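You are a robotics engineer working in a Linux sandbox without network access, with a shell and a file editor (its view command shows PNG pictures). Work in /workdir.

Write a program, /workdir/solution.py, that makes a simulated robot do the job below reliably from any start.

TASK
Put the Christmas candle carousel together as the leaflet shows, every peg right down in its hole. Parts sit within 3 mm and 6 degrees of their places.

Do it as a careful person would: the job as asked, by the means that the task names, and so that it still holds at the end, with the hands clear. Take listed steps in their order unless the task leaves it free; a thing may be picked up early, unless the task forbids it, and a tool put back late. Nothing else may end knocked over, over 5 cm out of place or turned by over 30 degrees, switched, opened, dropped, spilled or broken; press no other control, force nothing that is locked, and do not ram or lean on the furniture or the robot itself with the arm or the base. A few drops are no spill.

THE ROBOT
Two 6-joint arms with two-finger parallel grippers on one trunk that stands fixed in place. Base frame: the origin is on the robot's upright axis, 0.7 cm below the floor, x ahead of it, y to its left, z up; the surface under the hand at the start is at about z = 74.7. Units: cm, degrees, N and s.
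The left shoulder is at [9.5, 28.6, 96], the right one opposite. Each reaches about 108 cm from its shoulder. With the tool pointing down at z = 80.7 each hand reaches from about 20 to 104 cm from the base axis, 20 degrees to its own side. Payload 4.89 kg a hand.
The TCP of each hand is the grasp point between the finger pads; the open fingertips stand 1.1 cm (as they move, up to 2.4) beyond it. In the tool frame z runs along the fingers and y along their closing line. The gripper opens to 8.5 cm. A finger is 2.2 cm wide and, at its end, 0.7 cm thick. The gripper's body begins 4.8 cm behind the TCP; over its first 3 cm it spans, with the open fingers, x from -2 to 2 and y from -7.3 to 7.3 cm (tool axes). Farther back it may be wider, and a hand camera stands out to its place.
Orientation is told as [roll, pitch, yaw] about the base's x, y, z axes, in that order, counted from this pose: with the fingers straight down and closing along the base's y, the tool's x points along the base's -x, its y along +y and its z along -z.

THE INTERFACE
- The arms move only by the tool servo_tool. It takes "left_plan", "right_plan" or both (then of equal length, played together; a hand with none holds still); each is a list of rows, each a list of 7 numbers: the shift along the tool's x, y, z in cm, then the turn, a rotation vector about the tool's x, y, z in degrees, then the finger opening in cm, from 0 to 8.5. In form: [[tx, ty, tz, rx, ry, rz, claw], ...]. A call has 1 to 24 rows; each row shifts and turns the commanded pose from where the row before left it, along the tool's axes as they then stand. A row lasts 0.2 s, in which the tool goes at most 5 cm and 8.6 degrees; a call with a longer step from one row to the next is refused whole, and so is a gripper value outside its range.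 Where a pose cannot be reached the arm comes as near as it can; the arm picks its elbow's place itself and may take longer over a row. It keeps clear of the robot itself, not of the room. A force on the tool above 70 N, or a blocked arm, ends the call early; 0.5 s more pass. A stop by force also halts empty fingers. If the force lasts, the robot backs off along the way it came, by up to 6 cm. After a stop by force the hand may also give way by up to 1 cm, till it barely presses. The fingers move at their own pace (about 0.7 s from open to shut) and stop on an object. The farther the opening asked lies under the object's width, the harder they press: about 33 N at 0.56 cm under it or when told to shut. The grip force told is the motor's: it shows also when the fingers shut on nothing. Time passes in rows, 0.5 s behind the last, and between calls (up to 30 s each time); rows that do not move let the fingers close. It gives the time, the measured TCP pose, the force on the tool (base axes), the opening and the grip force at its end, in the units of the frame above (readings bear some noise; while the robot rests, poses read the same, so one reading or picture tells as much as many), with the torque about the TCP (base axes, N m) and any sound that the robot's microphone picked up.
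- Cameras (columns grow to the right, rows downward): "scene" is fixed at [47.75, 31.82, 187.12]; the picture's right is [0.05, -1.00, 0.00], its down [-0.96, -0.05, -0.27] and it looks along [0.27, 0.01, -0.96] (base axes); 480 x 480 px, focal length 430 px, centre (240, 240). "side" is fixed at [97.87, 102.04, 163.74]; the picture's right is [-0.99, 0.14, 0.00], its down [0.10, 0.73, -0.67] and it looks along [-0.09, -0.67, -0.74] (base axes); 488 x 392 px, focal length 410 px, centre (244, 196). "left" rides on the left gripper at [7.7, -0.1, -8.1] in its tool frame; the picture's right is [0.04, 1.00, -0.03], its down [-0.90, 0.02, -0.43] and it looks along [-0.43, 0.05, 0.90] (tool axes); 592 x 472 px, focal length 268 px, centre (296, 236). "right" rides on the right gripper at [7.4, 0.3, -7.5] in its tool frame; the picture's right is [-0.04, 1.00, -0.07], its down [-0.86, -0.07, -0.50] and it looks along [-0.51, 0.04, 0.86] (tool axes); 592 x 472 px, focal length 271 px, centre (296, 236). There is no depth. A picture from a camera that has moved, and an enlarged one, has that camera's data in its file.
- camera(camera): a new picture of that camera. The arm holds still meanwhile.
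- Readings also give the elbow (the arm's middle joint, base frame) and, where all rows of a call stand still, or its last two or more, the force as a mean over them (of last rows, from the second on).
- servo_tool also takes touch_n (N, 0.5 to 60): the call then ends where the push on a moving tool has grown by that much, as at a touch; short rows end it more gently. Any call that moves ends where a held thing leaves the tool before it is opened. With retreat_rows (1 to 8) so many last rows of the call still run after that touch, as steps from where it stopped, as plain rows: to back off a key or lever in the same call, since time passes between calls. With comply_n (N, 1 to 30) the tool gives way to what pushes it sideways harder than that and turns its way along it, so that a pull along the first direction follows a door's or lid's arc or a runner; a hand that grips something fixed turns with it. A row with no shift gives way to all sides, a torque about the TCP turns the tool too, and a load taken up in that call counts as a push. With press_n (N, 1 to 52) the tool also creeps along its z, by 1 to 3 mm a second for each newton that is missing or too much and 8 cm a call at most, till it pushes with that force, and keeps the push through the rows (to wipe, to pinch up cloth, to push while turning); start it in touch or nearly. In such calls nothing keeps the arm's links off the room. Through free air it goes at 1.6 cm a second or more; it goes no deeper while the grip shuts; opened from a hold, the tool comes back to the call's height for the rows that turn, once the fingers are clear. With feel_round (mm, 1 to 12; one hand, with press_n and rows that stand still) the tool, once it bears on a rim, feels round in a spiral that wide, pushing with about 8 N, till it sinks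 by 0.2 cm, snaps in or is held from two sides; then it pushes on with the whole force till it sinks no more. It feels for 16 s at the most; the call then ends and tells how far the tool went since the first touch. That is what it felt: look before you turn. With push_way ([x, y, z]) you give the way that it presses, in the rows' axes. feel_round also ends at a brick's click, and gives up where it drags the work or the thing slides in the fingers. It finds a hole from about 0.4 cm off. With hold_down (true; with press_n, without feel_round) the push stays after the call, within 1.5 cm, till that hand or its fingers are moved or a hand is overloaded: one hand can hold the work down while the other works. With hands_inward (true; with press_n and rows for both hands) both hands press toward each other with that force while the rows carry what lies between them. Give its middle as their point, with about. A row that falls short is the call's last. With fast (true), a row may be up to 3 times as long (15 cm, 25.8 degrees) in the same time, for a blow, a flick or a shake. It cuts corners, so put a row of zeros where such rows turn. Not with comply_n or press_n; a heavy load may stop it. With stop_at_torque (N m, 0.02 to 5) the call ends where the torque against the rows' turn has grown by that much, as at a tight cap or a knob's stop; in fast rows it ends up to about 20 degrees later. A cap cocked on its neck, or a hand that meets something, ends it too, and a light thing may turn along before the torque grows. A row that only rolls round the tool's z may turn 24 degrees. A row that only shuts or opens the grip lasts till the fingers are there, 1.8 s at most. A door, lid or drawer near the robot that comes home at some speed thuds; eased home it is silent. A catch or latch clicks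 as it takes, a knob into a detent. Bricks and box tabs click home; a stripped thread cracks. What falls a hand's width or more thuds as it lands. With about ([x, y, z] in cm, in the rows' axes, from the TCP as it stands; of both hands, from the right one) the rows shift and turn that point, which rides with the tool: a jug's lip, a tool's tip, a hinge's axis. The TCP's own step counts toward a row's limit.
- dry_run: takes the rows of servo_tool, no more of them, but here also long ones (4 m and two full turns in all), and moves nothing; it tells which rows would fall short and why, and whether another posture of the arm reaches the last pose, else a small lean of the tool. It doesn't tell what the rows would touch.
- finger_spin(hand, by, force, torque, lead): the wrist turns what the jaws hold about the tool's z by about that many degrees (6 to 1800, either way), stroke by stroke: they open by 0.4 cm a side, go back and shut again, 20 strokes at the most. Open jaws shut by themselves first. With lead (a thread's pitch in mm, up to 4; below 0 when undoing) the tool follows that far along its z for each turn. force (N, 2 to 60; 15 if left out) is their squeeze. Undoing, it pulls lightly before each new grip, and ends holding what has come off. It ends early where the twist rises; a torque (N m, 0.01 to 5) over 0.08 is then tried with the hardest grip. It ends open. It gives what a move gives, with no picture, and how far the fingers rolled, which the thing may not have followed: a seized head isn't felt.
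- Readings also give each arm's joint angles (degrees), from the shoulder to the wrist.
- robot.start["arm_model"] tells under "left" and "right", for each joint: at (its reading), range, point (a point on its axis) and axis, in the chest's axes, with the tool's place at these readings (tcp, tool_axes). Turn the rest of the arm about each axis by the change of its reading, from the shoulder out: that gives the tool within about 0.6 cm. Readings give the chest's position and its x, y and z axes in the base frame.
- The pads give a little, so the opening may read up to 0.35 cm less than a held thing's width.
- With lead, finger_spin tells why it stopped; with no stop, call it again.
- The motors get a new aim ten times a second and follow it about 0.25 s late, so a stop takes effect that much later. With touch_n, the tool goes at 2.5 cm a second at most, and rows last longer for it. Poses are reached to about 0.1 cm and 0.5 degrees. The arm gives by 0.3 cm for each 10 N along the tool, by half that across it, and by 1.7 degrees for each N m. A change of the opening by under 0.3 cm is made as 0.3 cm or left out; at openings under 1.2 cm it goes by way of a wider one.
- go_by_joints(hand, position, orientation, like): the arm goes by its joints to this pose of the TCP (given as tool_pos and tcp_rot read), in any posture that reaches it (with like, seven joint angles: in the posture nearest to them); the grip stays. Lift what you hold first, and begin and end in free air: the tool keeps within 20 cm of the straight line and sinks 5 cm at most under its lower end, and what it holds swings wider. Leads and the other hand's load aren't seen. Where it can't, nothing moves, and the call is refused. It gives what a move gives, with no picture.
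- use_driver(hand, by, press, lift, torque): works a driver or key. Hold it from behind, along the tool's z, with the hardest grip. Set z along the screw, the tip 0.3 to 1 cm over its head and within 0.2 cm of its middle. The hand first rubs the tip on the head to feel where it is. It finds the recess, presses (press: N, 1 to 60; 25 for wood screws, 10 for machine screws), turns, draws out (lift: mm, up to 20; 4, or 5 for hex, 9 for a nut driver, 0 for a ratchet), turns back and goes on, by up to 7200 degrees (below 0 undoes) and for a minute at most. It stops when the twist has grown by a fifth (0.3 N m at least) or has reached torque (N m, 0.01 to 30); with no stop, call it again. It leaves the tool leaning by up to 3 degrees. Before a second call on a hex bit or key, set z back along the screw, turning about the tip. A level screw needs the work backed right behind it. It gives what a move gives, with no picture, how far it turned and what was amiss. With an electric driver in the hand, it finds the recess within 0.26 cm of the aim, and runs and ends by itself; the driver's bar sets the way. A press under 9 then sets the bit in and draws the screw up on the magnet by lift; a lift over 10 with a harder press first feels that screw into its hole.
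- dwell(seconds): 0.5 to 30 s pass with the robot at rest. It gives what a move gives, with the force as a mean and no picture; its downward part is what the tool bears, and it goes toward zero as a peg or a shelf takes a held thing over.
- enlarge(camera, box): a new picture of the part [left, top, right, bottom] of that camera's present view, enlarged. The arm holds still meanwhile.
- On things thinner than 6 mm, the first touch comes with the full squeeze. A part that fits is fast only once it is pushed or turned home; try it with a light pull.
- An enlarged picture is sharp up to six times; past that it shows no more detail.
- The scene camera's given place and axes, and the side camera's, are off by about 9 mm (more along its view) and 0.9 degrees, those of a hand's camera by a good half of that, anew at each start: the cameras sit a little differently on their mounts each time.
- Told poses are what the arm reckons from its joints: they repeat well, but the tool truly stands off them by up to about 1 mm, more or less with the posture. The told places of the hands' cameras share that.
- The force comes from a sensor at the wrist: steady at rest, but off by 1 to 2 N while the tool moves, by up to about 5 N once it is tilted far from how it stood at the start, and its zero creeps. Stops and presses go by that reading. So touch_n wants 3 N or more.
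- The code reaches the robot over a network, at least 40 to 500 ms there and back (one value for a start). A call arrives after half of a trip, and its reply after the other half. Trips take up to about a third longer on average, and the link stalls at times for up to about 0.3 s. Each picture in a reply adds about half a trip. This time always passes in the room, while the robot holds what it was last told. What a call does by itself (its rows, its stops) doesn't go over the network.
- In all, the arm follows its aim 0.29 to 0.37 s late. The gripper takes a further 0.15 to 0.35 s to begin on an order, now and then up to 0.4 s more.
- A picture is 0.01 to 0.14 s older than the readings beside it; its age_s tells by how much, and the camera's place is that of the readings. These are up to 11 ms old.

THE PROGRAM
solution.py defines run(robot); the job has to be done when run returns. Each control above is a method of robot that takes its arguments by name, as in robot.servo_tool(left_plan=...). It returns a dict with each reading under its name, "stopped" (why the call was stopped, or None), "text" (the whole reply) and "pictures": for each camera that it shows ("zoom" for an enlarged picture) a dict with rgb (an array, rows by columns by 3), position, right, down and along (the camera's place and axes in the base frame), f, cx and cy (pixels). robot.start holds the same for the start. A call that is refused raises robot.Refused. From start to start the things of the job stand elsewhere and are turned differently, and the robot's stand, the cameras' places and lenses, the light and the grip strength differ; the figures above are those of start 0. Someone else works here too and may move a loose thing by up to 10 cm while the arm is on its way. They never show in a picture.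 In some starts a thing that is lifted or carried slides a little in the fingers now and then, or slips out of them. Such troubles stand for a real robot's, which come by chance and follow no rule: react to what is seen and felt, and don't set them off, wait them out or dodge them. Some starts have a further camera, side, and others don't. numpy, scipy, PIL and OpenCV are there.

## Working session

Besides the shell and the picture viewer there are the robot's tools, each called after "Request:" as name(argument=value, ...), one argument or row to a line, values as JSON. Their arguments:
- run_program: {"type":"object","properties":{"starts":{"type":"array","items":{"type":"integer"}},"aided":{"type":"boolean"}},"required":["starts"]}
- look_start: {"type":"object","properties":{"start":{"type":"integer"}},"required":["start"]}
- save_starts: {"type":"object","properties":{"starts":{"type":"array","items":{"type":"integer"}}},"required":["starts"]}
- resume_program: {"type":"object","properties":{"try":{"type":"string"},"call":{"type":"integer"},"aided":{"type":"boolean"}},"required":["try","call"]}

Start 0 reads:
time_s: 0.0
left_tool_pos: [58.45, 41.84, 104.57]
left_tcp_rot: [0.0, 0.0, 0.0]
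left_ft_force: [0.0, 0.0, 0.0]
left_moment: [0.0, 0.0, 0.0]
left_width: 8.51
left_grip_force: 0.1
left_joint angles: [-14.6, 3.6, 0.0, 100.6, 104.3, 90.0, -14.7]
left_elbow: [8.8, 42.0, 138.4]
right_tool_pos: [55.72, -5.83, 107.09]
right_tcp_rot: [0.1, 0.0, 0.0]
right_ft_force: [0.0, 0.0, 0.0]
right_moment: [0.0, 0.0, 0.0]
right_width: 8.51
right_grip_force: 0.1
right_joint angles: [23.4, 15.3, 0.0, 83.1, 98.4, 89.9, 23.4]
right_elbow: [15.98, -36.92, 137.01]
chest position: [-0.0, 0.01, 96.0]
chest axes: [[1.0, -0.0003, 0.0], [0.0003, 1.0, 0.0], [0.0, 0.0, 1.0]]
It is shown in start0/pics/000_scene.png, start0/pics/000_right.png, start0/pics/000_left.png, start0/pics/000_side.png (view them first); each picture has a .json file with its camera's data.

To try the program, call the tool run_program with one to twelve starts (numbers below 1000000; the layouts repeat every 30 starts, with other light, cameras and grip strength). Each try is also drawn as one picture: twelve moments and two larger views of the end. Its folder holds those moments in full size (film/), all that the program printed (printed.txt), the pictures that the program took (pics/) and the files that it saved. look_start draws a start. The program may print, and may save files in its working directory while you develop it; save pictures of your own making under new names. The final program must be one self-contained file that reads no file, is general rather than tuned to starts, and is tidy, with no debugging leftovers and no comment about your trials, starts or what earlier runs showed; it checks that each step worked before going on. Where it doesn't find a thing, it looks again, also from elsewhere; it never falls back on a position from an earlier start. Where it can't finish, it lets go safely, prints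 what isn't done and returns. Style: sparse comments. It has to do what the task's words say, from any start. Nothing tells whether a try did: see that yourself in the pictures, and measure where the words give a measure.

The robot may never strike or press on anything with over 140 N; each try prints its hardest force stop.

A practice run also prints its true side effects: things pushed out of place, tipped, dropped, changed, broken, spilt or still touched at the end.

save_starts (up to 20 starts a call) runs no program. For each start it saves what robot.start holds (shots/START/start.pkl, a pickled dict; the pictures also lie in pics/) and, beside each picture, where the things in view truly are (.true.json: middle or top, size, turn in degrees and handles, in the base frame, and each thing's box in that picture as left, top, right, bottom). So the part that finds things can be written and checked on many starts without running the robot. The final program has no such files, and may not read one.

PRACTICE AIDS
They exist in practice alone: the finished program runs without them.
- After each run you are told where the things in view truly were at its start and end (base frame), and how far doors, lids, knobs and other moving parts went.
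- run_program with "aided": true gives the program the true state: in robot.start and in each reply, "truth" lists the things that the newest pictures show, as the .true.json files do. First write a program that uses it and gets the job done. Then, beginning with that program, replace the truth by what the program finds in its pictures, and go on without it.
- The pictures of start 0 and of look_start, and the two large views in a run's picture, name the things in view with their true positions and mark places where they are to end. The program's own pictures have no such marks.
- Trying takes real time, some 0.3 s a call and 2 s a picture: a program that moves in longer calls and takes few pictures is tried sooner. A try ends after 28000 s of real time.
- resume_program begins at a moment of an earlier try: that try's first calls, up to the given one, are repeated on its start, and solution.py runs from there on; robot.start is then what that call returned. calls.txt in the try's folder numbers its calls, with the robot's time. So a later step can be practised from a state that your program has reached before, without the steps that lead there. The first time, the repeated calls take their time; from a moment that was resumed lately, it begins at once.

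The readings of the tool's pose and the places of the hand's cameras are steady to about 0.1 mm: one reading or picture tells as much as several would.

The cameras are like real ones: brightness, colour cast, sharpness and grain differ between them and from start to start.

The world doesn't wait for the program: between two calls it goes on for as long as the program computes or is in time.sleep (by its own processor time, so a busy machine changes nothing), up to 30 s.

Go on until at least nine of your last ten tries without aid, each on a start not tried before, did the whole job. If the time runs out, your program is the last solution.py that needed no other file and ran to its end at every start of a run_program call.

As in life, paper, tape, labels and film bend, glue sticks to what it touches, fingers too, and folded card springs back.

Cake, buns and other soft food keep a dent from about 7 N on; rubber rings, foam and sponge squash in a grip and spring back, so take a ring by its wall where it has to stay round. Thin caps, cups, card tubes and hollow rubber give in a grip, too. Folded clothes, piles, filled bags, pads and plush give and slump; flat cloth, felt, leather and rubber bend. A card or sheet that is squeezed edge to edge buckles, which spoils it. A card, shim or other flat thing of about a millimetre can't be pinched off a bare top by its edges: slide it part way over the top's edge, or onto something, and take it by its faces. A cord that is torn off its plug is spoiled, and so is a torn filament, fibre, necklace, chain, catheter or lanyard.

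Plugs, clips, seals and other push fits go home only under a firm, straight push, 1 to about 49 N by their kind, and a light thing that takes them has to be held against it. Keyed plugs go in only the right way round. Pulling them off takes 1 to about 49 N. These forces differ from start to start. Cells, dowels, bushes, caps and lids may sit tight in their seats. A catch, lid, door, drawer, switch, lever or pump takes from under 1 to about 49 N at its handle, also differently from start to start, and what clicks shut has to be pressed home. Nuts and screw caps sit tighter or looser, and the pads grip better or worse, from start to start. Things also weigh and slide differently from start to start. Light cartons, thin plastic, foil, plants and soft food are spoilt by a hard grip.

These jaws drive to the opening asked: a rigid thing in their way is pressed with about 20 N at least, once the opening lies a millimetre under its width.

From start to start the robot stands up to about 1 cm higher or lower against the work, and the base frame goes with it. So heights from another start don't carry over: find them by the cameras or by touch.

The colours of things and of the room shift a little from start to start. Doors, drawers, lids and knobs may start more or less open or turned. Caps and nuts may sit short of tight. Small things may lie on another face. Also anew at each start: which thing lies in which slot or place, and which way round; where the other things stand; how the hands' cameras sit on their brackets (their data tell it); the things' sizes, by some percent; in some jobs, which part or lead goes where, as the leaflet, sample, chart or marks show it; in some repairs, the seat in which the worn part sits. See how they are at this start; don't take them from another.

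```bash
cd /workdir; ls -laR . | head -50; cat start0/pics/*.json; nproc; free -g; python3 -c "import cv2, scipy, numpy; print(cv2.__version__, scipy.__version__, numpy.__version__)"
```

```text
.:
total 16
drwxr-xr-x  4 agent agent 4096 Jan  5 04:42 .
drwxr-xr-x 22 root  root  4096 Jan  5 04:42 ..
drwxr-xr-x  2 agent agent 4096 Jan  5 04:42 pics
drwxr-xr-x  3 agent agent 4096 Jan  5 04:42 start0

./pics:
total 8
drwxr-xr-x 2 agent agent 4096 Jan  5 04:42 .
drwxr-xr-x 4 agent agent 4096 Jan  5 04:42 ..

./start0:
total 12
drwxr-xr-x 3 agent agent 4096 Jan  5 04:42 .
drwxr-xr-x 4 agent agent 4096 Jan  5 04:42 ..
drwxr-xr-x 2 agent agent 4096 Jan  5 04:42 pics

./start0/pics:
total 1644
drwxr-xr-x 2 agent agent   4096 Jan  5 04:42 .
drwxr-xr-x 3 agent agent   4096 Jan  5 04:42 ..
-rw-r--r-- 1 agent agent    195 Jan  1  1970 000_left.json
-rw-r--r-- 1 agent agent 455788 Jan  1  1970 000_left.png
-rw-r--r-- 1 agent agent    196 Jan  1  1970 000_right.json
-rw-r--r-- 1 agent agent 423968 Jan  1  1970 000_right.png
-rw-r--r-- 1 agent agent    196 Jan  1  1970 000_scene.json
-rw-r--r-- 1 agent agent 402726 Jan  1  1970 000_scene.png
-rw-r--r-- 1 agent agent    196 Jan  1  1970 000_side.json
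-rw-r--r-- 1 agent agent 366818 Jan  1  1970 000_side.png
{"position": [50.86, 41.58, 112.68], "right": [-0.0431, 0.9985, 0.0327], "down": [0.9024, 0.0249, 0.4303], "along": [0.4288, 0.048, -0.9021], "f": 268.0, "cx": 296.0, "cy": 236.0, "age_s": 0.049}{"position": [48.32, -5.61, 114.65], "right": [0.0375, 0.9967, 0.0711], "down": [0.8622, -0.0682, 0.5021], "along": [0.5052, 0.0424, -0.8619], "f": 270.8, "cx": 296.0, "cy": 236.0, "age_s": 0.036}{"position": [47.75, 31.82, 187.12], "right": [0.0546, -0.9985, 0.0], "down": [-0.9612, -0.0526, -0.2709], "along": [0.2705, 0.0148, -0.9626], "f": 430.1, "cx": 240.0, "cy": 240.0, "age_s": 0.051}{"position": [97.87, 102.04, 163.74], "right": [-0.9908, 0.1353, 0.0], "down": [0.1003, 0.7345, -0.6712], "along": [-0.0908, -0.665, -0.7413], "f": 409.7, "cx": 244.0, "cy": 196.0, "age_s": 0.042}2
               total        used        free      shared  buff/cache   available
Mem:               3           0           3           0           0           3
Swap:              0           0           0
4.12.0 1.16.1 2.3.5
```

View /workdir/start0/pics/000_scene.png

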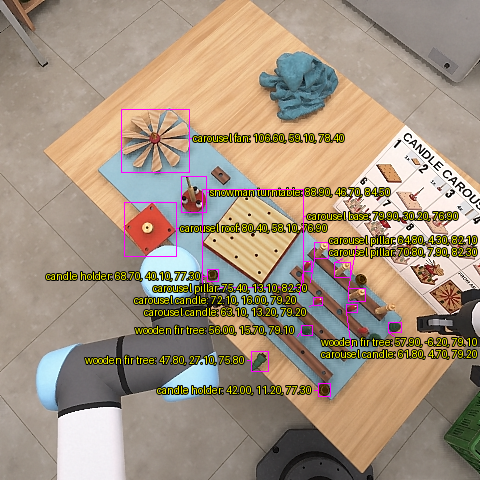

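View /workdir/start0/pics/000_right.png

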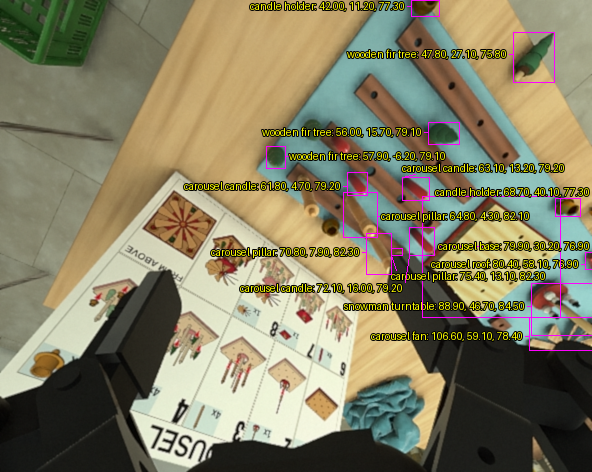

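View /workdir/start0/pics/000_left.png

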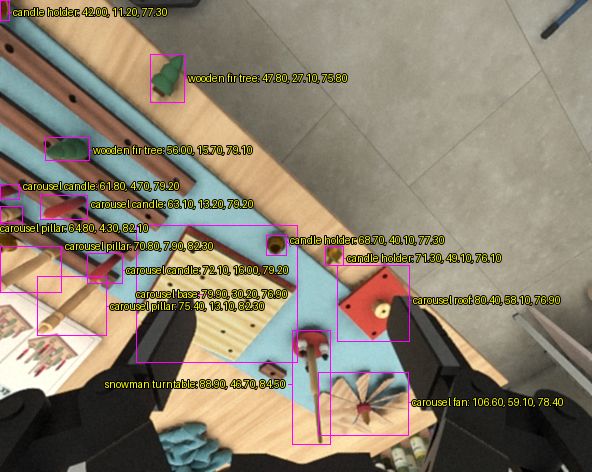

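View /workdir/start0/pics/000_side.png

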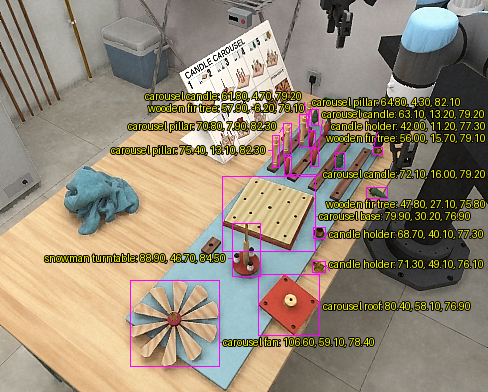

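Request:
save_starts(
  starts=[0,1,2,3,4,5,6,7,8,9,10,11,12,13,14,15,16,17,18,19],
)

```text
shots/0: start.pkl, pics/000_scene.true.json, pics/000_right.true.json, pics/000_left.true.json, pics/000_side.true.json
shots/1: start.pkl, pics/000_scene.true.json, pics/000_right.true.json, pics/000_left.true.json, pics/000_side.true.json
shots/2: start.pkl, pics/000_scene.true.json, pics/000_right.true.json, pics/000_left.true.json, pics/000_side.true.json
shots/3: start.pkl, pics/000_scene.true.json, pics/000_right.true.json, pics/000_left.true.json, pics/000_side.true.json
shots/4: start.pkl, pics/000_scene.true.json, pics/000_right.true.json, pics/000_left.true.json, pics/000_side.true.json
shots/5: start.pkl, pics/000_scene.true.json, pics/000_right.true.json, pics/000_left.true.json, pics/000_side.true.json
shots/6: start.pkl, pics/000_scene.true.json, pics/000_right.true.json, pics/000_left.true.json, pics/000_side.true.json
shots/7: start.pkl, pics/000_scene.true.json, pics/000_right.true.json, pics/000_left.true.json, pics/000_side.true.json
shots/8: start.pkl, pics/000_scene.true.json, pics/000_right.true.json, pics/000_left.true.json, pics/000_side.true.json
shots/9: start.pkl, pics/000_scene.true.json, pics/000_right.true.json, pics/000_left.true.json, pics/000_side.true.json
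shots/10: start.pkl, pics/000_scene.true.json, pics/000_right.true.json, pics/000_left.true.json, pics/000_side.true.json
shots/11: start.pkl, pics/000_scene.true.json, pics/000_right.true.json, pics/000_left.true.json, pics/000_side.true.json
shots/12: start.pkl, pics/000_scene.true.json, pics/000_right.true.json, pics/000_left.true.json, pics/000_side.true.json
shots/13: start.pkl, pics/000_scene.true.json, pics/000_right.true.json, pics/000_left.true.json, pics/000_side.true.json
shots/14: start.pkl, pics/000_scene.true.json, pics/000_right.true.json, pics/000_left.true.json, pics/000_side.true.json
shots/15: start.pkl, pics/000_scene.true.json, pics/000_right.true.json, pics/000_left.true.json, pics/000_side.true.json
shots/16: start.pkl, pics/000_scene.true.json, pics/000_right.true.json, pics/000_left.true.json, pics/000_side.true.json
shots/17: start.pkl, pics/000_scene.true.json, pics/000_right.true.json, pics/000_left.true.json, pics/000_side.true.json
shots/18: start.pkl, pics/000_scene.true.json, pics/000_right.true.json, pics/000_left.true.json, pics/000_side.true.json
shots/19: start.pkl, pics/000_scene.true.json, pics/000_right.true.json, pics/000_left.true.json, pics/000_side.true.json
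```

Request:
save_starts(
  starts=[20,21,22,23,24,25,26,27,28,29,30,31,32,33,34,35,36,37,38,39],
)

```text
shots/20: start.pkl, pics/000_scene.true.json, pics/000_right.true.json, pics/000_left.true.json, pics/000_side.true.json
shots/21: start.pkl, pics/000_scene.true.json, pics/000_right.true.json, pics/000_left.true.json, pics/000_side.true.json
shots/22: start.pkl, pics/000_scene.true.json, pics/000_right.true.json, pics/000_left.true.json, pics/000_side.true.json
shots/23: start.pkl, pics/000_scene.true.json, pics/000_right.true.json, pics/000_left.true.json, pics/000_side.true.json
shots/24: start.pkl, pics/000_scene.true.json, pics/000_right.true.json, pics/000_left.true.json, pics/000_side.true.json
shots/25: start.pkl, pics/000_scene.true.json, pics/000_right.true.json, pics/000_left.true.json, pics/000_side.true.json
shots/26: start.pkl, pics/000_scene.true.json, pics/000_right.true.json, pics/000_left.true.json, pics/000_side.true.json
shots/27: start.pkl, pics/000_scene.true.json, pics/000_right.true.json, pics/000_left.true.json, pics/000_side.true.json
shots/28: start.pkl, pics/000_scene.true.json, pics/000_right.true.json, pics/000_left.true.json, pics/000_side.true.json
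shots/29: start.pkl, pics/000_scene.true.json, pics/000_right.true.json, pics/000_left.true.json, pics/000_side.true.json
shots/30: start.pkl, pics/000_scene.true.json, pics/000_right.true.json, pics/000_left.true.json, pics/000_side.true.json
shots/31: start.pkl, pics/000_scene.true.json, pics/000_right.true.json, pics/000_left.true.json, pics/000_side.true.json
shots/32: start.pkl, pics/000_scene.true.json, pics/000_right.true.json, pics/000_left.true.json, pics/000_side.true.json
shots/33: start.pkl, pics/000_scene.true.json, pics/000_right.true.json, pics/000_left.true.json, pics/000_side.true.json
shots/34: start.pkl, pics/000_scene.true.json, pics/000_right.true.json, pics/000_left.true.json, pics/000_side.true.json
shots/35: start.pkl, pics/000_scene.true.json, pics/000_right.true.json, pics/000_left.true.json, pics/000_side.true.json
shots/36: start.pkl, pics/000_scene.true.json, pics/000_right.true.json, pics/000_left.true.json, pics/000_side.true.json
shots/37: start.pkl, pics/000_scene.true.json, pics/000_right.true.json, pics/000_left.true.json, pics/000_side.true.json
shots/38: start.pkl, pics/000_scene.true.json, pics/000_right.true.json, pics/000_left.true.json, pics/000_side.true.json
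shots/39: start.pkl, pics/000_scene.true.json, pics/000_right.true.json, pics/000_left.true.json, pics/000_side.true.json
```

```bash
cd /workdir; ls -la shots/0 shots/0/pics; cat shots/0/pics/000_scene.true.json; python3 -c "
import pickle
d=pickle.load(open('shots/0/start.pkl','rb'))
for k,v in d.items():
    if k=='pictures':
        for c,p in v.items(): print(c,{a:(b if a!='rgb' else b.shape) for a,b in p.items()})
    else: print(k,v)
"
```

```text
shots/0:
total 2892
drwxr-xr-x  3 agent agent    4096 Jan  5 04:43 .
drwxr-xr-x 42 agent agent    4096 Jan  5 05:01 ..
drwxr-xr-x  2 agent agent    4096 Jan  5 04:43 pics
-rw-r--r--  1 agent agent 2946577 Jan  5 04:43 start.pkl

shots/0/pics:
total 1628
drwxr-xr-x 2 agent agent   4096 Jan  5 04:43 .
drwxr-xr-x 3 agent agent   4096 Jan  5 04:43 ..
-rw-r--r-- 1 agent agent    195 Jan  1  1970 000_left.json
-rw-r--r-- 1 agent agent 454075 Jan  1  1970 000_left.png
-rw-r--r-- 1 agent agent   2631 Jan  1  1970 000_left.true.json
-rw-r--r-- 1 agent agent    196 Jan  1  1970 000_right.json
-rw-r--r-- 1 agent agent 414476 Jan  1  1970 000_right.png
-rw-r--r-- 1 agent agent   2649 Jan  1  1970 000_right.true.json
-rw-r--r-- 1 agent agent    196 Jan  1  1970 000_scene.json
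-rw-r--r-- 1 agent agent 392092 Jan  1  1970 000_scene.png
-rw-r--r-- 1 agent agent   2654 Jan  1  1970 000_scene.true.json
-rw-r--r-- 1 agent agent    196 Jan  1  1970 000_side.json
-rw-r--r-- 1 agent agent 356546 Jan  1  1970 000_side.png
-rw-r--r-- 1 agent agent   2683 Jan  1  1970 000_side.true.json
{"time_s": 0.0, "things": [{"name": "carousel fan", "centre": [106.6, 59.1, 78.4], "size": [19.5, 19.1, 5.0], "yaw": 116.0, "tilt": 1, "foot_top_z": [75.7, 81.1], "box": [121, 109, 189, 172]}, {"name": "carousel roof", "centre": [80.4, 58.1, 76.9], "size": [10.3, 10.3, 2.6], "yaw": -137.0, "tilt": 10, "foot_top_z": [74.7, 79.2], "box": [124, 202, 176, 256]}, {"name": "snowman turntable", "centre": [88.9, 46.7, 84.5], "size": [6.8, 6.8, 17.3], "yaw": -132.0, "tilt": 0, "foot_top_z": [75.9, 93.2], "box": [181, 176, 206, 212]}, {"name": "carousel base", "centre": [79.9, 30.2, 76.9], "size": [19.7, 19.7, 2.0], "yaw": -123.0, "tilt": 0, "foot_top_z": [75.9, 77.9], "box": [202, 189, 303, 287]}, {"name": "carousel pillar", "centre": [75.4, 13.1, 82.3], "size": [1.6, 1.6, 12.4], "yaw": -7.0, "tilt": 0, "foot_top_z": [76.1, 88.5], "box": [314, 242, 328, 258]}, {"name": "candle holder", "centre": [71.3, 49.1, 76.1], "size": [3.0, 3.0, 2.8], "yaw": 37.0, "tilt": 110, "foot_top_z": [73.7, 78.6]}, {"name": "carousel candle", "centre": [72.1, 16.0, 79.2], "size": [1.4, 1.4, 6.6], "yaw": -83.0, "tilt": 0, "foot_top_z": [75.9, 82.5], "box": [303, 261, 311, 271]}, {"name": "wooden fir tree", "centre": [56.0, 15.7, 79.1], "size": [2.5, 2.5, 6.4], "yaw": -83.0, "tilt": 0, "foot_top_z": [75.9, 82.3], "box": [301, 325, 312, 335]}, {"name": "carousel pillar", "centre": [70.8, 7.9, 82.3], "size": [1.6, 1.6, 12.4], "yaw": -131.0, "tilt": 0, "foot_top_z": [76.1, 88.5], "box": [334, 262, 350, 277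]}, {"name": "candle holder", "centre": [42.0, 11.2, 77.3], "size": [3.0, 3.0, 2.8], "yaw": -166.0, "tilt": 0, "foot_top_z": [75.9, 78.7], "box": [318, 383, 330, 396]}, {"name": "carousel candle", "centre": [63.1, 13.2, 79.2], "size": [1.4, 1.4, 6.6], "yaw": 53.0, "tilt": 0, "foot_top_z": [75.9, 82.5], "box": [313, 297, 322, 305]}, {"name": "wooden fir tree", "centre": [57.9, -6.2, 79.1], "size": [2.5, 2.5, 6.4], "yaw": 12.0, "tilt": 0, "foot_top_z": [75.9, 82.3], "box": [388, 322, 401, 332]}, {"name": "carousel pillar", "centre": [64.8, 4.3, 82.1], "size": [1.6, 1.6, 12.4], "yaw": 63.0, "tilt": 0, "foot_top_z": [75.9, 88.3], "box": [348, 288, 365, 301]}, {"name": "candle holder", "centre": [68.7, 40.1, 77.3], "size": [3.0, 3.0, 2.8], "yaw": 135.0, "tilt": 0, "foot_top_z": [75.9, 78.7], "box": [207, 269, 218, 281]}, {"name": "carousel candle", "centre": [61.8, 4.7, 79.2], "size": [1.4, 1.4, 6.6], "yaw": 158.0, "tilt": 0, "foot_top_z": [75.9, 82.5], "box": [346, 304, 357, 312]}, {"name": "wooden fir tree", "centre": [47.8, 27.1, 75.8], "size": [2.5, 2.5, 6.4], "yaw": 13.0, "tilt": 99, "foot_top_z": [73.8, 77.8], "box": [251, 351, 268, 371]}]}stopped None
text time_s: 0.0
left_tool_pos: [58.45, 41.84, 104.57]
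left_tcp_rot: [0.0, 0.0, 0.0]
left_ft_force: [0.0, 0.0, 0.0]
left_moment: [0.0, 0.0, 0.0]
left_width: 8.51
left_grip_force: 0.1
left_joint angles: [-14.6, 3.6, 0.0, 100.6, 104.3, 90.0, -14.7]
left_elbow: [8.8, 42.0, 138.4]
right_tool_pos: [55.72, -5.83, 107.09]
right_tcp_rot: [0.1, 0.0, 0.0]
right_ft_force: [0.0, 0.0, 0.0]
right_moment: [0.0, 0.0, 0.0]
right_width: 8.51
right_grip_force: 0.1
right_joint angles: [23.4, 15.3, 0.0, 83.1, 98.4, 89.9, 23.4]
right_elbow: [15.98, -36.92, 137.01]
chest position: [-0.0, 0.01, 96.0]
chest axes: [[1.0, -0.0003, 0.0], [0.0003, 1.0, 0.0], [0.0, 0.0, 1.0]]
time_s 0.0
left_tool_pos [58.45, 41.84, 104.57]
left_tcp_rot [0.0, 0.0, 0.0]
left_ft_force [0.0, 0.0, 0.0]
left_moment [0.0, 0.0, 0.0]
left_width 8.51
left_grip_force 0.1
left_joint angles [-14.6, 3.6, 0.0, 100.6, 104.3, 90.0, -14.7]
left_elbow [8.8, 42.0, 138.4]
right_tool_pos [55.72, -5.83, 107.09]
right_tcp_rot [0.1, 0.0, 0.0]
right_ft_force [0.0, 0.0, 0.0]
right_moment [0.0, 0.0, 0.0]
right_width 8.51
right_grip_force 0.1
right_joint angles [23.4, 15.3, 0.0, 83.1, 98.4, 89.9, 23.4]
right_elbow [15.98, -36.92, 137.01]
chest position [-0.0, 0.01, 96.0]
chest axes [[1.0, -0.0003, 0.0], [0.0003, 1.0, 0.0], [0.0, 0.0, 1.0]]
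scene {'position': array([ 47.75,  31.82, 187.12]), 'right': array([ 0.0546, -0.9985,  0.    ]), 'down': array([-0.9612, -0.0526, -0.2709]), 'along': array([ 0.2705,  0.0148, -0.9626]), 'f': 430.1, 'cx': 240.0, 'cy': 240.0, 'age_s': 0.051, 'rgb': (480, 480, 3)}
right {'position': array([ 48.32,  -5.61, 114.65]), 'right': array([0.0375, 0.9967, 0.0711]), 'down': array([ 0.8622, -0.0682,  0.5021]), 'along': array([ 0.5052,  0.0424, -0.8619]), 'f': 270.8, 'cx': 296.0, 'cy': 236.0, 'age_s': 0.036, 'rgb': (472, 592, 3)}
left {'position': array([ 50.86,  41.58, 112.68]), 'right': array([-0.0431,  0.9985,  0.0327]), 'down': array([0.9024, 0.0249, 0.4303]), 'along': array([ 0.4288,  0.048 , -0.9021]), 'f': 268.0, 'cx': 296.0, 'cy': 236.0, 'age_s': 0.049, 'rgb': (472, 592, 3)}
side {'position': array([ 97.87, 102.04, 163.74]), 'right': array([-0.9908,  0.1353,  0.    ]), 'down': array([ 0.1003,  0.7345, -0.6712]), 'along': array([-0.0908, -0.665 , -0.7413]), 'f': 409.7, 'cx': 244.0, 'cy': 196.0, 'age_s': 0.042, 'rgb': (392, 488, 3)}
arm_model {'left': {'at': [-14.64, 3.65, 0.0, 100.59, 104.25, 89.99, -14.66], 'range': [[-170.0, 170.0], [-95.0, 112.0], [0.0, 0.0], [2.0, 164.0], [-66.0, 273.0], [-170.0, 170.0], [-175.0, 175.0]], 'point': [[6.0, 42.0, 0.0], [9.49, 28.65, 0.0], [9.49, 28.65, 0.0], [8.79, 42.01, 42.41], [45.55, 51.61, 32.77], [48.76, 39.32, 32.77], [58.44, 41.85, 22.78]], 'axis': [[0.0, 0.0, -1.0], [-0.2528, 0.9675, 0.0], [0.0, 0.0, 0.0], [-0.2528, 0.9675, 0.0], [0.2528, -0.9675, 0.0], [0.9675, 0.2528, 0.0003], [-0.0004, 0.0002, 1.0]], 'slides': [False, False, False, False, False, False, False], 'tcp': [58.45, 41.85, 8.57], 'tool_axes': [[-1.0, 0.0003, -0.0004], [0.0003, 1.0, -0.0002], [0.0004, -0.0002, -1.0]]}, 'right': {'at': [23.42, 15.29, 0.0, 83.09, 98.4, 89.93,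 23.38], 'range': [[-170.0, 170.0], [-95.0, 112.0], [0.0, 0.0], [2.0, 164.0], [-66.0, 273.0], [-170.0, 170.0], [-175.0, 175.0]], 'point': [[6.0, -42.0, 0.0], [0.52, -29.34, 0.0], [0.52, -29.34, 0.0], [16.01, -36.9, 40.99], [51.6, -21.49, 35.28], [46.55, -9.84, 35.28], [55.72, -5.85, 25.28]], 'axis': [[0.0, 0.0, 1.0], [-0.3974, 0.9176, 0.0], [0.0, 0.0, 0.0], [-0.3974, 0.9176, 0.0], [0.3974, -0.9176, 0.0], [-0.9176, -0.3974, -0.0002], [-0.0003, 0.0012, -1.0]], 'slides': [False, False, False, False, False, False, False], 'tcp': [55.72, -5.83, 11.07], 'tool_axes': [[-1.0, -0.0007, 0.0003], [-0.0007, 1.0, 0.0012], [-0.0003, 0.0012, -1.0]]}}
```

```bash
cd /workdir; mkdir -p v; python3 -c "
import pickle, cv2, numpy as np
for g in range(4):
    ims=[]
    for s in range(g*9,g*9+9):
        d=pickle.load(open(f'shots/{s}/start.pkl','rb'))
        im=d['pictures']['scene']['rgb'][:,:,::-1].copy()
        im=cv2.resize(im,(600,600),interpolation=cv2.INTER_CUBIC)
        cv2.putText(im,str(s),(5,25),0,1,(0,0,255),2)
        ims.append(im)
    cv2.imwrite(f'v/sc{g}.png',np.vstack([np.hstack(ims[i*3:i*3+3]) for i in range(3)]))
for s in range(40):
    d=pickle.load(open(f'shots/{s}/start.pkl','rb'))
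    p=d['pictures']
    print(s,d['left_tool_pos'],d['right_tool_pos'],d['left_tcp_rot'],d['right_tcp_rot'],p['scene']['position'],p['scene']['along'],p['scene']['f'],p['scene']['rgb'].shape,list(p), p['left']['f'], p['left']['rgb'].shape)
"
```

```text
0 [58.45, 41.84, 104.57] [55.72, -5.83, 107.09] [0.0, 0.0, 0.0] [0.1, 0.0, 0.0] [ 47.75  31.82 187.12] [ 0.2705  0.0148 -0.9626] 430.1 (480, 480, 3) ['scene', 'right', 'left', 'side'] 268.0 (472, 592, 3)
1 [59.69, 48.34, 101.86] [55.64, -6.65, 103.3] [0.0, 0.0, 0.1] [0.1, 0.0, 0.1] [ 99.86  45.83 189.26] [-0.1851 -0.0395 -0.9819] 424.1 (480, 480, 3) ['scene', 'right', 'left', 'side'] 234.6 (472, 592, 3)
2 [46.78, 52.79, 104.4] [55.68, -6.52, 100.44] [0.0, 0.0, 0.0] [0.0, 0.1, 0.1] [ 33.53  54.88 189.64] [ 0.3605 -0.1396 -0.9222] 416.8 (480, 480, 3) ['scene', 'right', 'left', 'side'] 257.2 (472, 592, 3)
3 [55.23, 48.07, 101.1] [59.13, -10.71, 104.63] [0.0, 0.0, 0.0] [0.0, -0.1, 0.0] [ 70.47  29.9  189.9 ] [ 0.0291  0.0165 -0.9994] 438.3 (480, 480, 3) ['scene', 'right', 'left', 'side'] 263.5 (472, 592, 3)
4 [61.47, 28.64, 106.17] [54.95, -11.14, 107.87] [0.0, 0.2, 0.1] [0.0, 0.0, 0.0] [ 54.03  29.45 186.35] [ 0.2119 -0.038  -0.9766] 413.7 (480, 480, 3) ['scene', 'right', 'left', 'side'] 257.4 (472, 592, 3)
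5 [52.16, 39.18, 108.71] [55.3, -9.26, 101.68] [0.0, 0.0, 0.2] [0.1, -0.1, 0.1] [ 72.08  53.28 187.22] [ 0.099  -0.2193 -0.9706] 437.0 (480, 480, 3) ['scene', 'right', 'left', 'side'] 257.8 (472, 592, 3)
6 [54.6, 38.2, 101.7] [55.01, -10.84, 104.21] [0.0, 0.0, 0.0] [0.0, 0.0, 0.0] [ 60.97  42.07 190.72] [ 0.0975 -0.0935 -0.9908] 370.0 (480, 480, 3) ['scene', 'right', 'left', 'side'] 221.4 (472, 592, 3)
7 [60.58, 52.98, 101.21] [67.76, -17.04, 101.23] [0.0, 0.0, -0.1] [0.0, 0.0, -0.1] [ 76.07  31.12 190.35] [ 0.0466 -0.0132 -0.9988] 357.8 (480, 480, 3) ['scene', 'right', 'left', 'side'] 243.3 (472, 592, 3)
8 [60.87, 49.62, 102.61] [55.94, -2.54, 107.15] [0.0, -0.1, 0.0] [0.1, 0.0, 0.1] [ 39.26  38.72 184.36] [ 0.3436 -0.0629 -0.937 ] 436.2 (480, 480, 3) ['scene', 'right', 'left', 'side'] 232.1 (472, 592, 3)
9 [62.64, 37.52, 101.4] [54.03, -14.92, 104.37] [0.0, 0.0, 0.0] [0.0, 0.0, 0.0] [ 95.73  20.12 193.51] [-0.172   0.019  -0.9849] 383.6 (480, 480, 3) ['scene', 'right', 'left', 'side'] 255.9 (472, 592, 3)
10 [61.25, 35.69, 107.85] [55.06, -10.56, 100.85] [0.0, 0.0, 0.0] [0.0, 0.0, 0.0] [ 64.1   16.57 193.15] [ 0.1588  0.0911 -0.9831] 447.2 (480, 480, 3) ['scene', 'right', 'left', 'side'] 237.7 (472, 592, 3)
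11 [67.55, 37.25, 104.73] [54.08, -14.94, 107.44] [0.0, 0.0, 0.0] [0.0, -0.1, 0.1] [ 34.05  19.22 212.13] [ 0.3342 -0.0492 -0.9412] 596.1 (480, 480, 3) ['scene', 'right', 'left', 'side'] 259.4 (472, 592, 3)
12 [63.55, 39.49, 102.82] [64.57, -16.97, 101.36] [0.0, 0.0, 0.0] [0.0, 0.0, -0.1] [102.23  33.22 185.81] [-0.2195 -0.0534 -0.9742] 394.7 (480, 480, 3) ['scene', 'right', 'left', 'side'] 248.1 (472, 592, 3)
13 [45.2, 41.12, 102.8] [54.66, -12.51, 105.47] [0.0, 0.0, 0.0] [0.0, 0.0, 0.0] [ 86.84  20.79 193.31] [-0.1316  0.1147 -0.9847] 366.3 (480, 480, 3) ['scene', 'right', 'left', 'side'] 240.3 (472, 592, 3)
14 [54.11, 48.65, 100.86] [55.89, -4.12, 104.45] [0.0, 0.0, 0.0] [0.0, 0.0, 0.0] [ 78.77  26.28 188.23] [-0.047   0.1245 -0.9911] 445.1 (480, 480, 3) ['scene', 'right', 'left', 'side'] 238.7 (472, 592, 3)
15 [60.72, 51.9, 108.35] [55.92, -3.96, 105.68] [0.0, 0.0, 0.0] [0.0, 0.0, 0.0] [ 73.77  48.99 189.11] [ 0.07   -0.1506 -0.9861] 433.7 (480, 480, 3) ['scene', 'right', 'left', 'side'] 255.2 (472, 592, 3)
16 [48.43, 41.44, 104.71] [55.74, -5.86, 107.88] [0.0, 0.0, 0.0] [0.1, -0.1, 0.0] [ 55.43  50.41 184.81] [ 0.2571 -0.2014 -0.9452] 425.6 (480, 480, 3) ['scene', 'right', 'left', 'side'] 243.6 (472, 592, 3)
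17 [51.39, 35.45, 99.88] [65.35, -17.23, 100.47] [0.0, 0.0, 0.0] [0.0, 0.0, -0.1] [ 43.16  21.78 181.81] [ 0.3308 -0.0231 -0.9434] 406.9 (480, 480, 3) ['scene', 'right', 'left', 'side'] 217.3 (472, 592, 3)
18 [58.35, 30.68, 102.94] [61.36, -8.69, 100.54] [-0.1, -0.1, -0.1] [0.0, 0.0, 0.0] [ 46.42  55.02 216.03] [ 0.2493 -0.2215 -0.9428] 617.1 (480, 480, 3) ['scene', 'right', 'left', 'side'] 218.9 (472, 592, 3)
19 [62.65, 46.04, 108.36] [66.17, -22.08, 99.29] [0.0, 0.0, -0.1] [0.0, 0.0, -0.1] [ 63.45  43.24 186.39] [ 0.1952 -0.203  -0.9595] 433.6 (480, 480, 3) ['scene', 'right', 'left', 'side'] 270.6 (472, 592, 3)
20 [66.06, 35.96, 105.02] [65.69, -29.92, 103.53] [-0.1, -0.1, 0.0] [0.0, 0.0, 0.0] [ 56.95  17.42 183.92] [ 0.2797 -0.0274 -0.9597] 375.0 (480, 480, 3) ['scene', 'right', 'left', 'side'] 217.3 (472, 592, 3)
21 [52.31, 32.2, 108.19] [63.09, -7.16, 99.94] [0.0, 0.0, 0.0] [0.0, -0.1, -0.1] [ 48.16  25.86 183.65] [ 0.2588  0.051  -0.9646] 448.7 (480, 480, 3) ['scene', 'right', 'left', 'side'] 253.6 (472, 592, 3)
22 [61.13, 49.82, 100.58] [54.93, -11.43, 103.21] [0.1, -0.1, 0.0] [0.0, 0.0, 0.0] [ 41.62  32.92 185.03] [ 0.3414 -0.0619 -0.9379] 395.8 (480, 480, 3) ['scene', 'right', 'left', 'side'] 269.8 (472, 592, 3)
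23 [49.11, 41.2, 106.2] [63.49, -10.07, 100.98] [0.0, 0.1, -0.1] [0.0, 0.0, 0.0] [ 59.01  53.13 185.96] [ 0.1987 -0.2113 -0.957 ] 445.4 (480, 480, 3) ['scene', 'right', 'left', 'side'] 218.7 (472, 592, 3)
24 [59.4, 34.74, 110.0] [62.08, -12.29, 101.93] [0.0, 0.1, -0.1] [0.1, 0.1, -0.1] [ 97.18  29.6  192.83] [-0.1231 -0.0216 -0.9922] 414.5 (480, 480, 3) ['scene', 'right', 'left', 'side'] 253.3 (472, 592, 3)
25 [60.04, 35.6, 104.7] [54.29, -13.84, 104.74] [0.0, -0.1, -0.1] [0.0, 0.0, 0.0] [ 75.48  49.49 185.37] [ 0.0266 -0.1508 -0.9882] 418.1 (480, 480, 3) ['scene', 'right', 'left', 'side'] 235.9 (472, 592, 3)
26 [47.1, 41.0, 108.54] [55.77, -5.43, 105.85] [0.1, 0.1, 0.0] [0.1, 0.0, 0.1] [ 40.18  35.87 184.59] [ 0.3373 -0.0308 -0.9409] 488.9 (480, 480, 3) ['scene', 'right', 'left', 'side'] 270.1 (472, 592, 3)
27 [46.61, 49.44, 108.19] [63.7, -11.41, 100.11] [-0.2, 0.1, 0.1] [0.0, 0.0, 0.1] [ 64.59  52.68 188.61] [ 0.1607 -0.1227 -0.9793] 403.1 (480, 480, 3) ['scene', 'right', 'left', 'side'] 254.2 (472, 592, 3)
28 [53.48, 37.82, 103.03] [54.85, -11.55, 107.63] [0.0, -0.1, -0.1] [0.0, 0.0, 0.0] [ 70.64  64.19 185.78] [ 0.1334 -0.3396 -0.9311] 469.6 (480, 480, 3) ['scene', 'right', 'left', 'side'] 224.9 (472, 592, 3)
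29 [48.45, 41.12, 109.23] [55.86, -4.27, 103.71] [0.0, 0.0, 0.0] [0.0, 0.0, 0.1] [ 34.84  36.43 214.2 ] [ 0.2959 -0.0111 -0.9552] 517.6 (480, 480, 3) ['scene', 'right', 'left', 'side'] 229.0 (472, 592, 3)
30 [58.24, 35.87, 101.33] [55.28, -8.89, 107.16] [-0.1, 0.0, -0.1] [0.1, 0.0, 0.0] [ 63.68  57.62 187.91] [ 0.1815 -0.2191 -0.9587] 430.8 (480, 480, 3) ['scene', 'right', 'left', 'side'] 230.3 (472, 592, 3)
31 [58.99, 47.33, 103.54] [56.04, -1.36, 105.39] [0.0, 0.0, 0.0] [0.0, 0.0, 0.1] [ 84.44  37.63 191.68] [-0.1034 -0.0233 -0.9944] 391.4 (480, 480, 3) ['scene', 'right', 'left', 'side'] 256.1 (472, 592, 3)
32 [49.92, 39.28, 100.89] [56.02, 0.67, 108.56] [0.0, 0.0, 0.0] [0.0, 0.0, 0.0] [ 87.73  19.8  194.84] [-0.129   0.1834 -0.9745] 403.1 (480, 480, 3) ['scene', 'right', 'left', 'side'] 228.2 (472, 592, 3)
33 [50.25, 46.59, 99.91] [55.08, -10.47, 106.07] [0.0, 0.0, 0.0] [0.0, 0.0, 0.0] [ 35.65  39.94 184.18] [ 0.3505 -0.1098 -0.9301] 442.8 (480, 480, 3) ['scene', 'right', 'left', 'side'] 261.5 (472, 592, 3)
34 [62.77, 39.64, 109.17] [53.93, -15.34, 107.85] [0.0, 0.0, -0.1] [0.0, 0.0, 0.0] [ 65.94  20.19 189.24] [ 0.1137  0.0067 -0.9935] 405.1 (480, 480, 3) ['scene', 'right', 'left', 'side'] 243.1 (472, 592, 3)
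35 [50.16, 39.85, 103.24] [57.3, -16.92, 103.58] [0.0, 0.0, 0.0] [0.0, 0.0, 0.0] [ 62.7   52.46 188.82] [ 0.176  -0.2215 -0.9591] 447.4 (480, 480, 3) ['scene', 'right', 'left', 'side'] 263.0 (472, 592, 3)
36 [44.71, 41.5, 102.24] [55.2, -9.46, 110.71] [0.0, 0.0, 0.0] [0.0, 0.1, -0.1] [ 43.8   50.69 187.63] [ 0.2536 -0.158  -0.9543] 409.3 (480, 480, 3) ['scene', 'right', 'left', 'side'] 242.1 (472, 592, 3)
37 [67.36, 41.8, 103.02] [54.79, -11.91, 105.76] [0.0, 0.0, 0.0] [0.0, 0.0, 0.0] [104.31  30.22 188.2 ] [-0.1883  0.0041 -0.9821] 370.3 (480, 480, 3) ['scene', 'right', 'left', 'side'] 259.8 (472, 592, 3)
38 [50.48, 48.36, 105.52] [55.67, -6.73, 105.15] [0.0, 0.1, -0.2] [0.1, 0.1, -0.1] [ 36.87  35.29 185.73] [ 0.3574 -0.0391 -0.9331] 444.4 (480, 480, 3) ['scene', 'right', 'left', 'side'] 262.4 (472, 592, 3)
39 [66.48, 40.65, 100.3] [54.6, -12.84, 109.15] [0.0, 0.0, 0.0] [0.0, 0.0, 0.0] [ 84.79  13.1  193.9 ] [-0.0167  0.1179 -0.9929] 442.6 (480, 480, 3) ['scene', 'right', 'left', 'side'] 244.1 (472, 592, 3)
```

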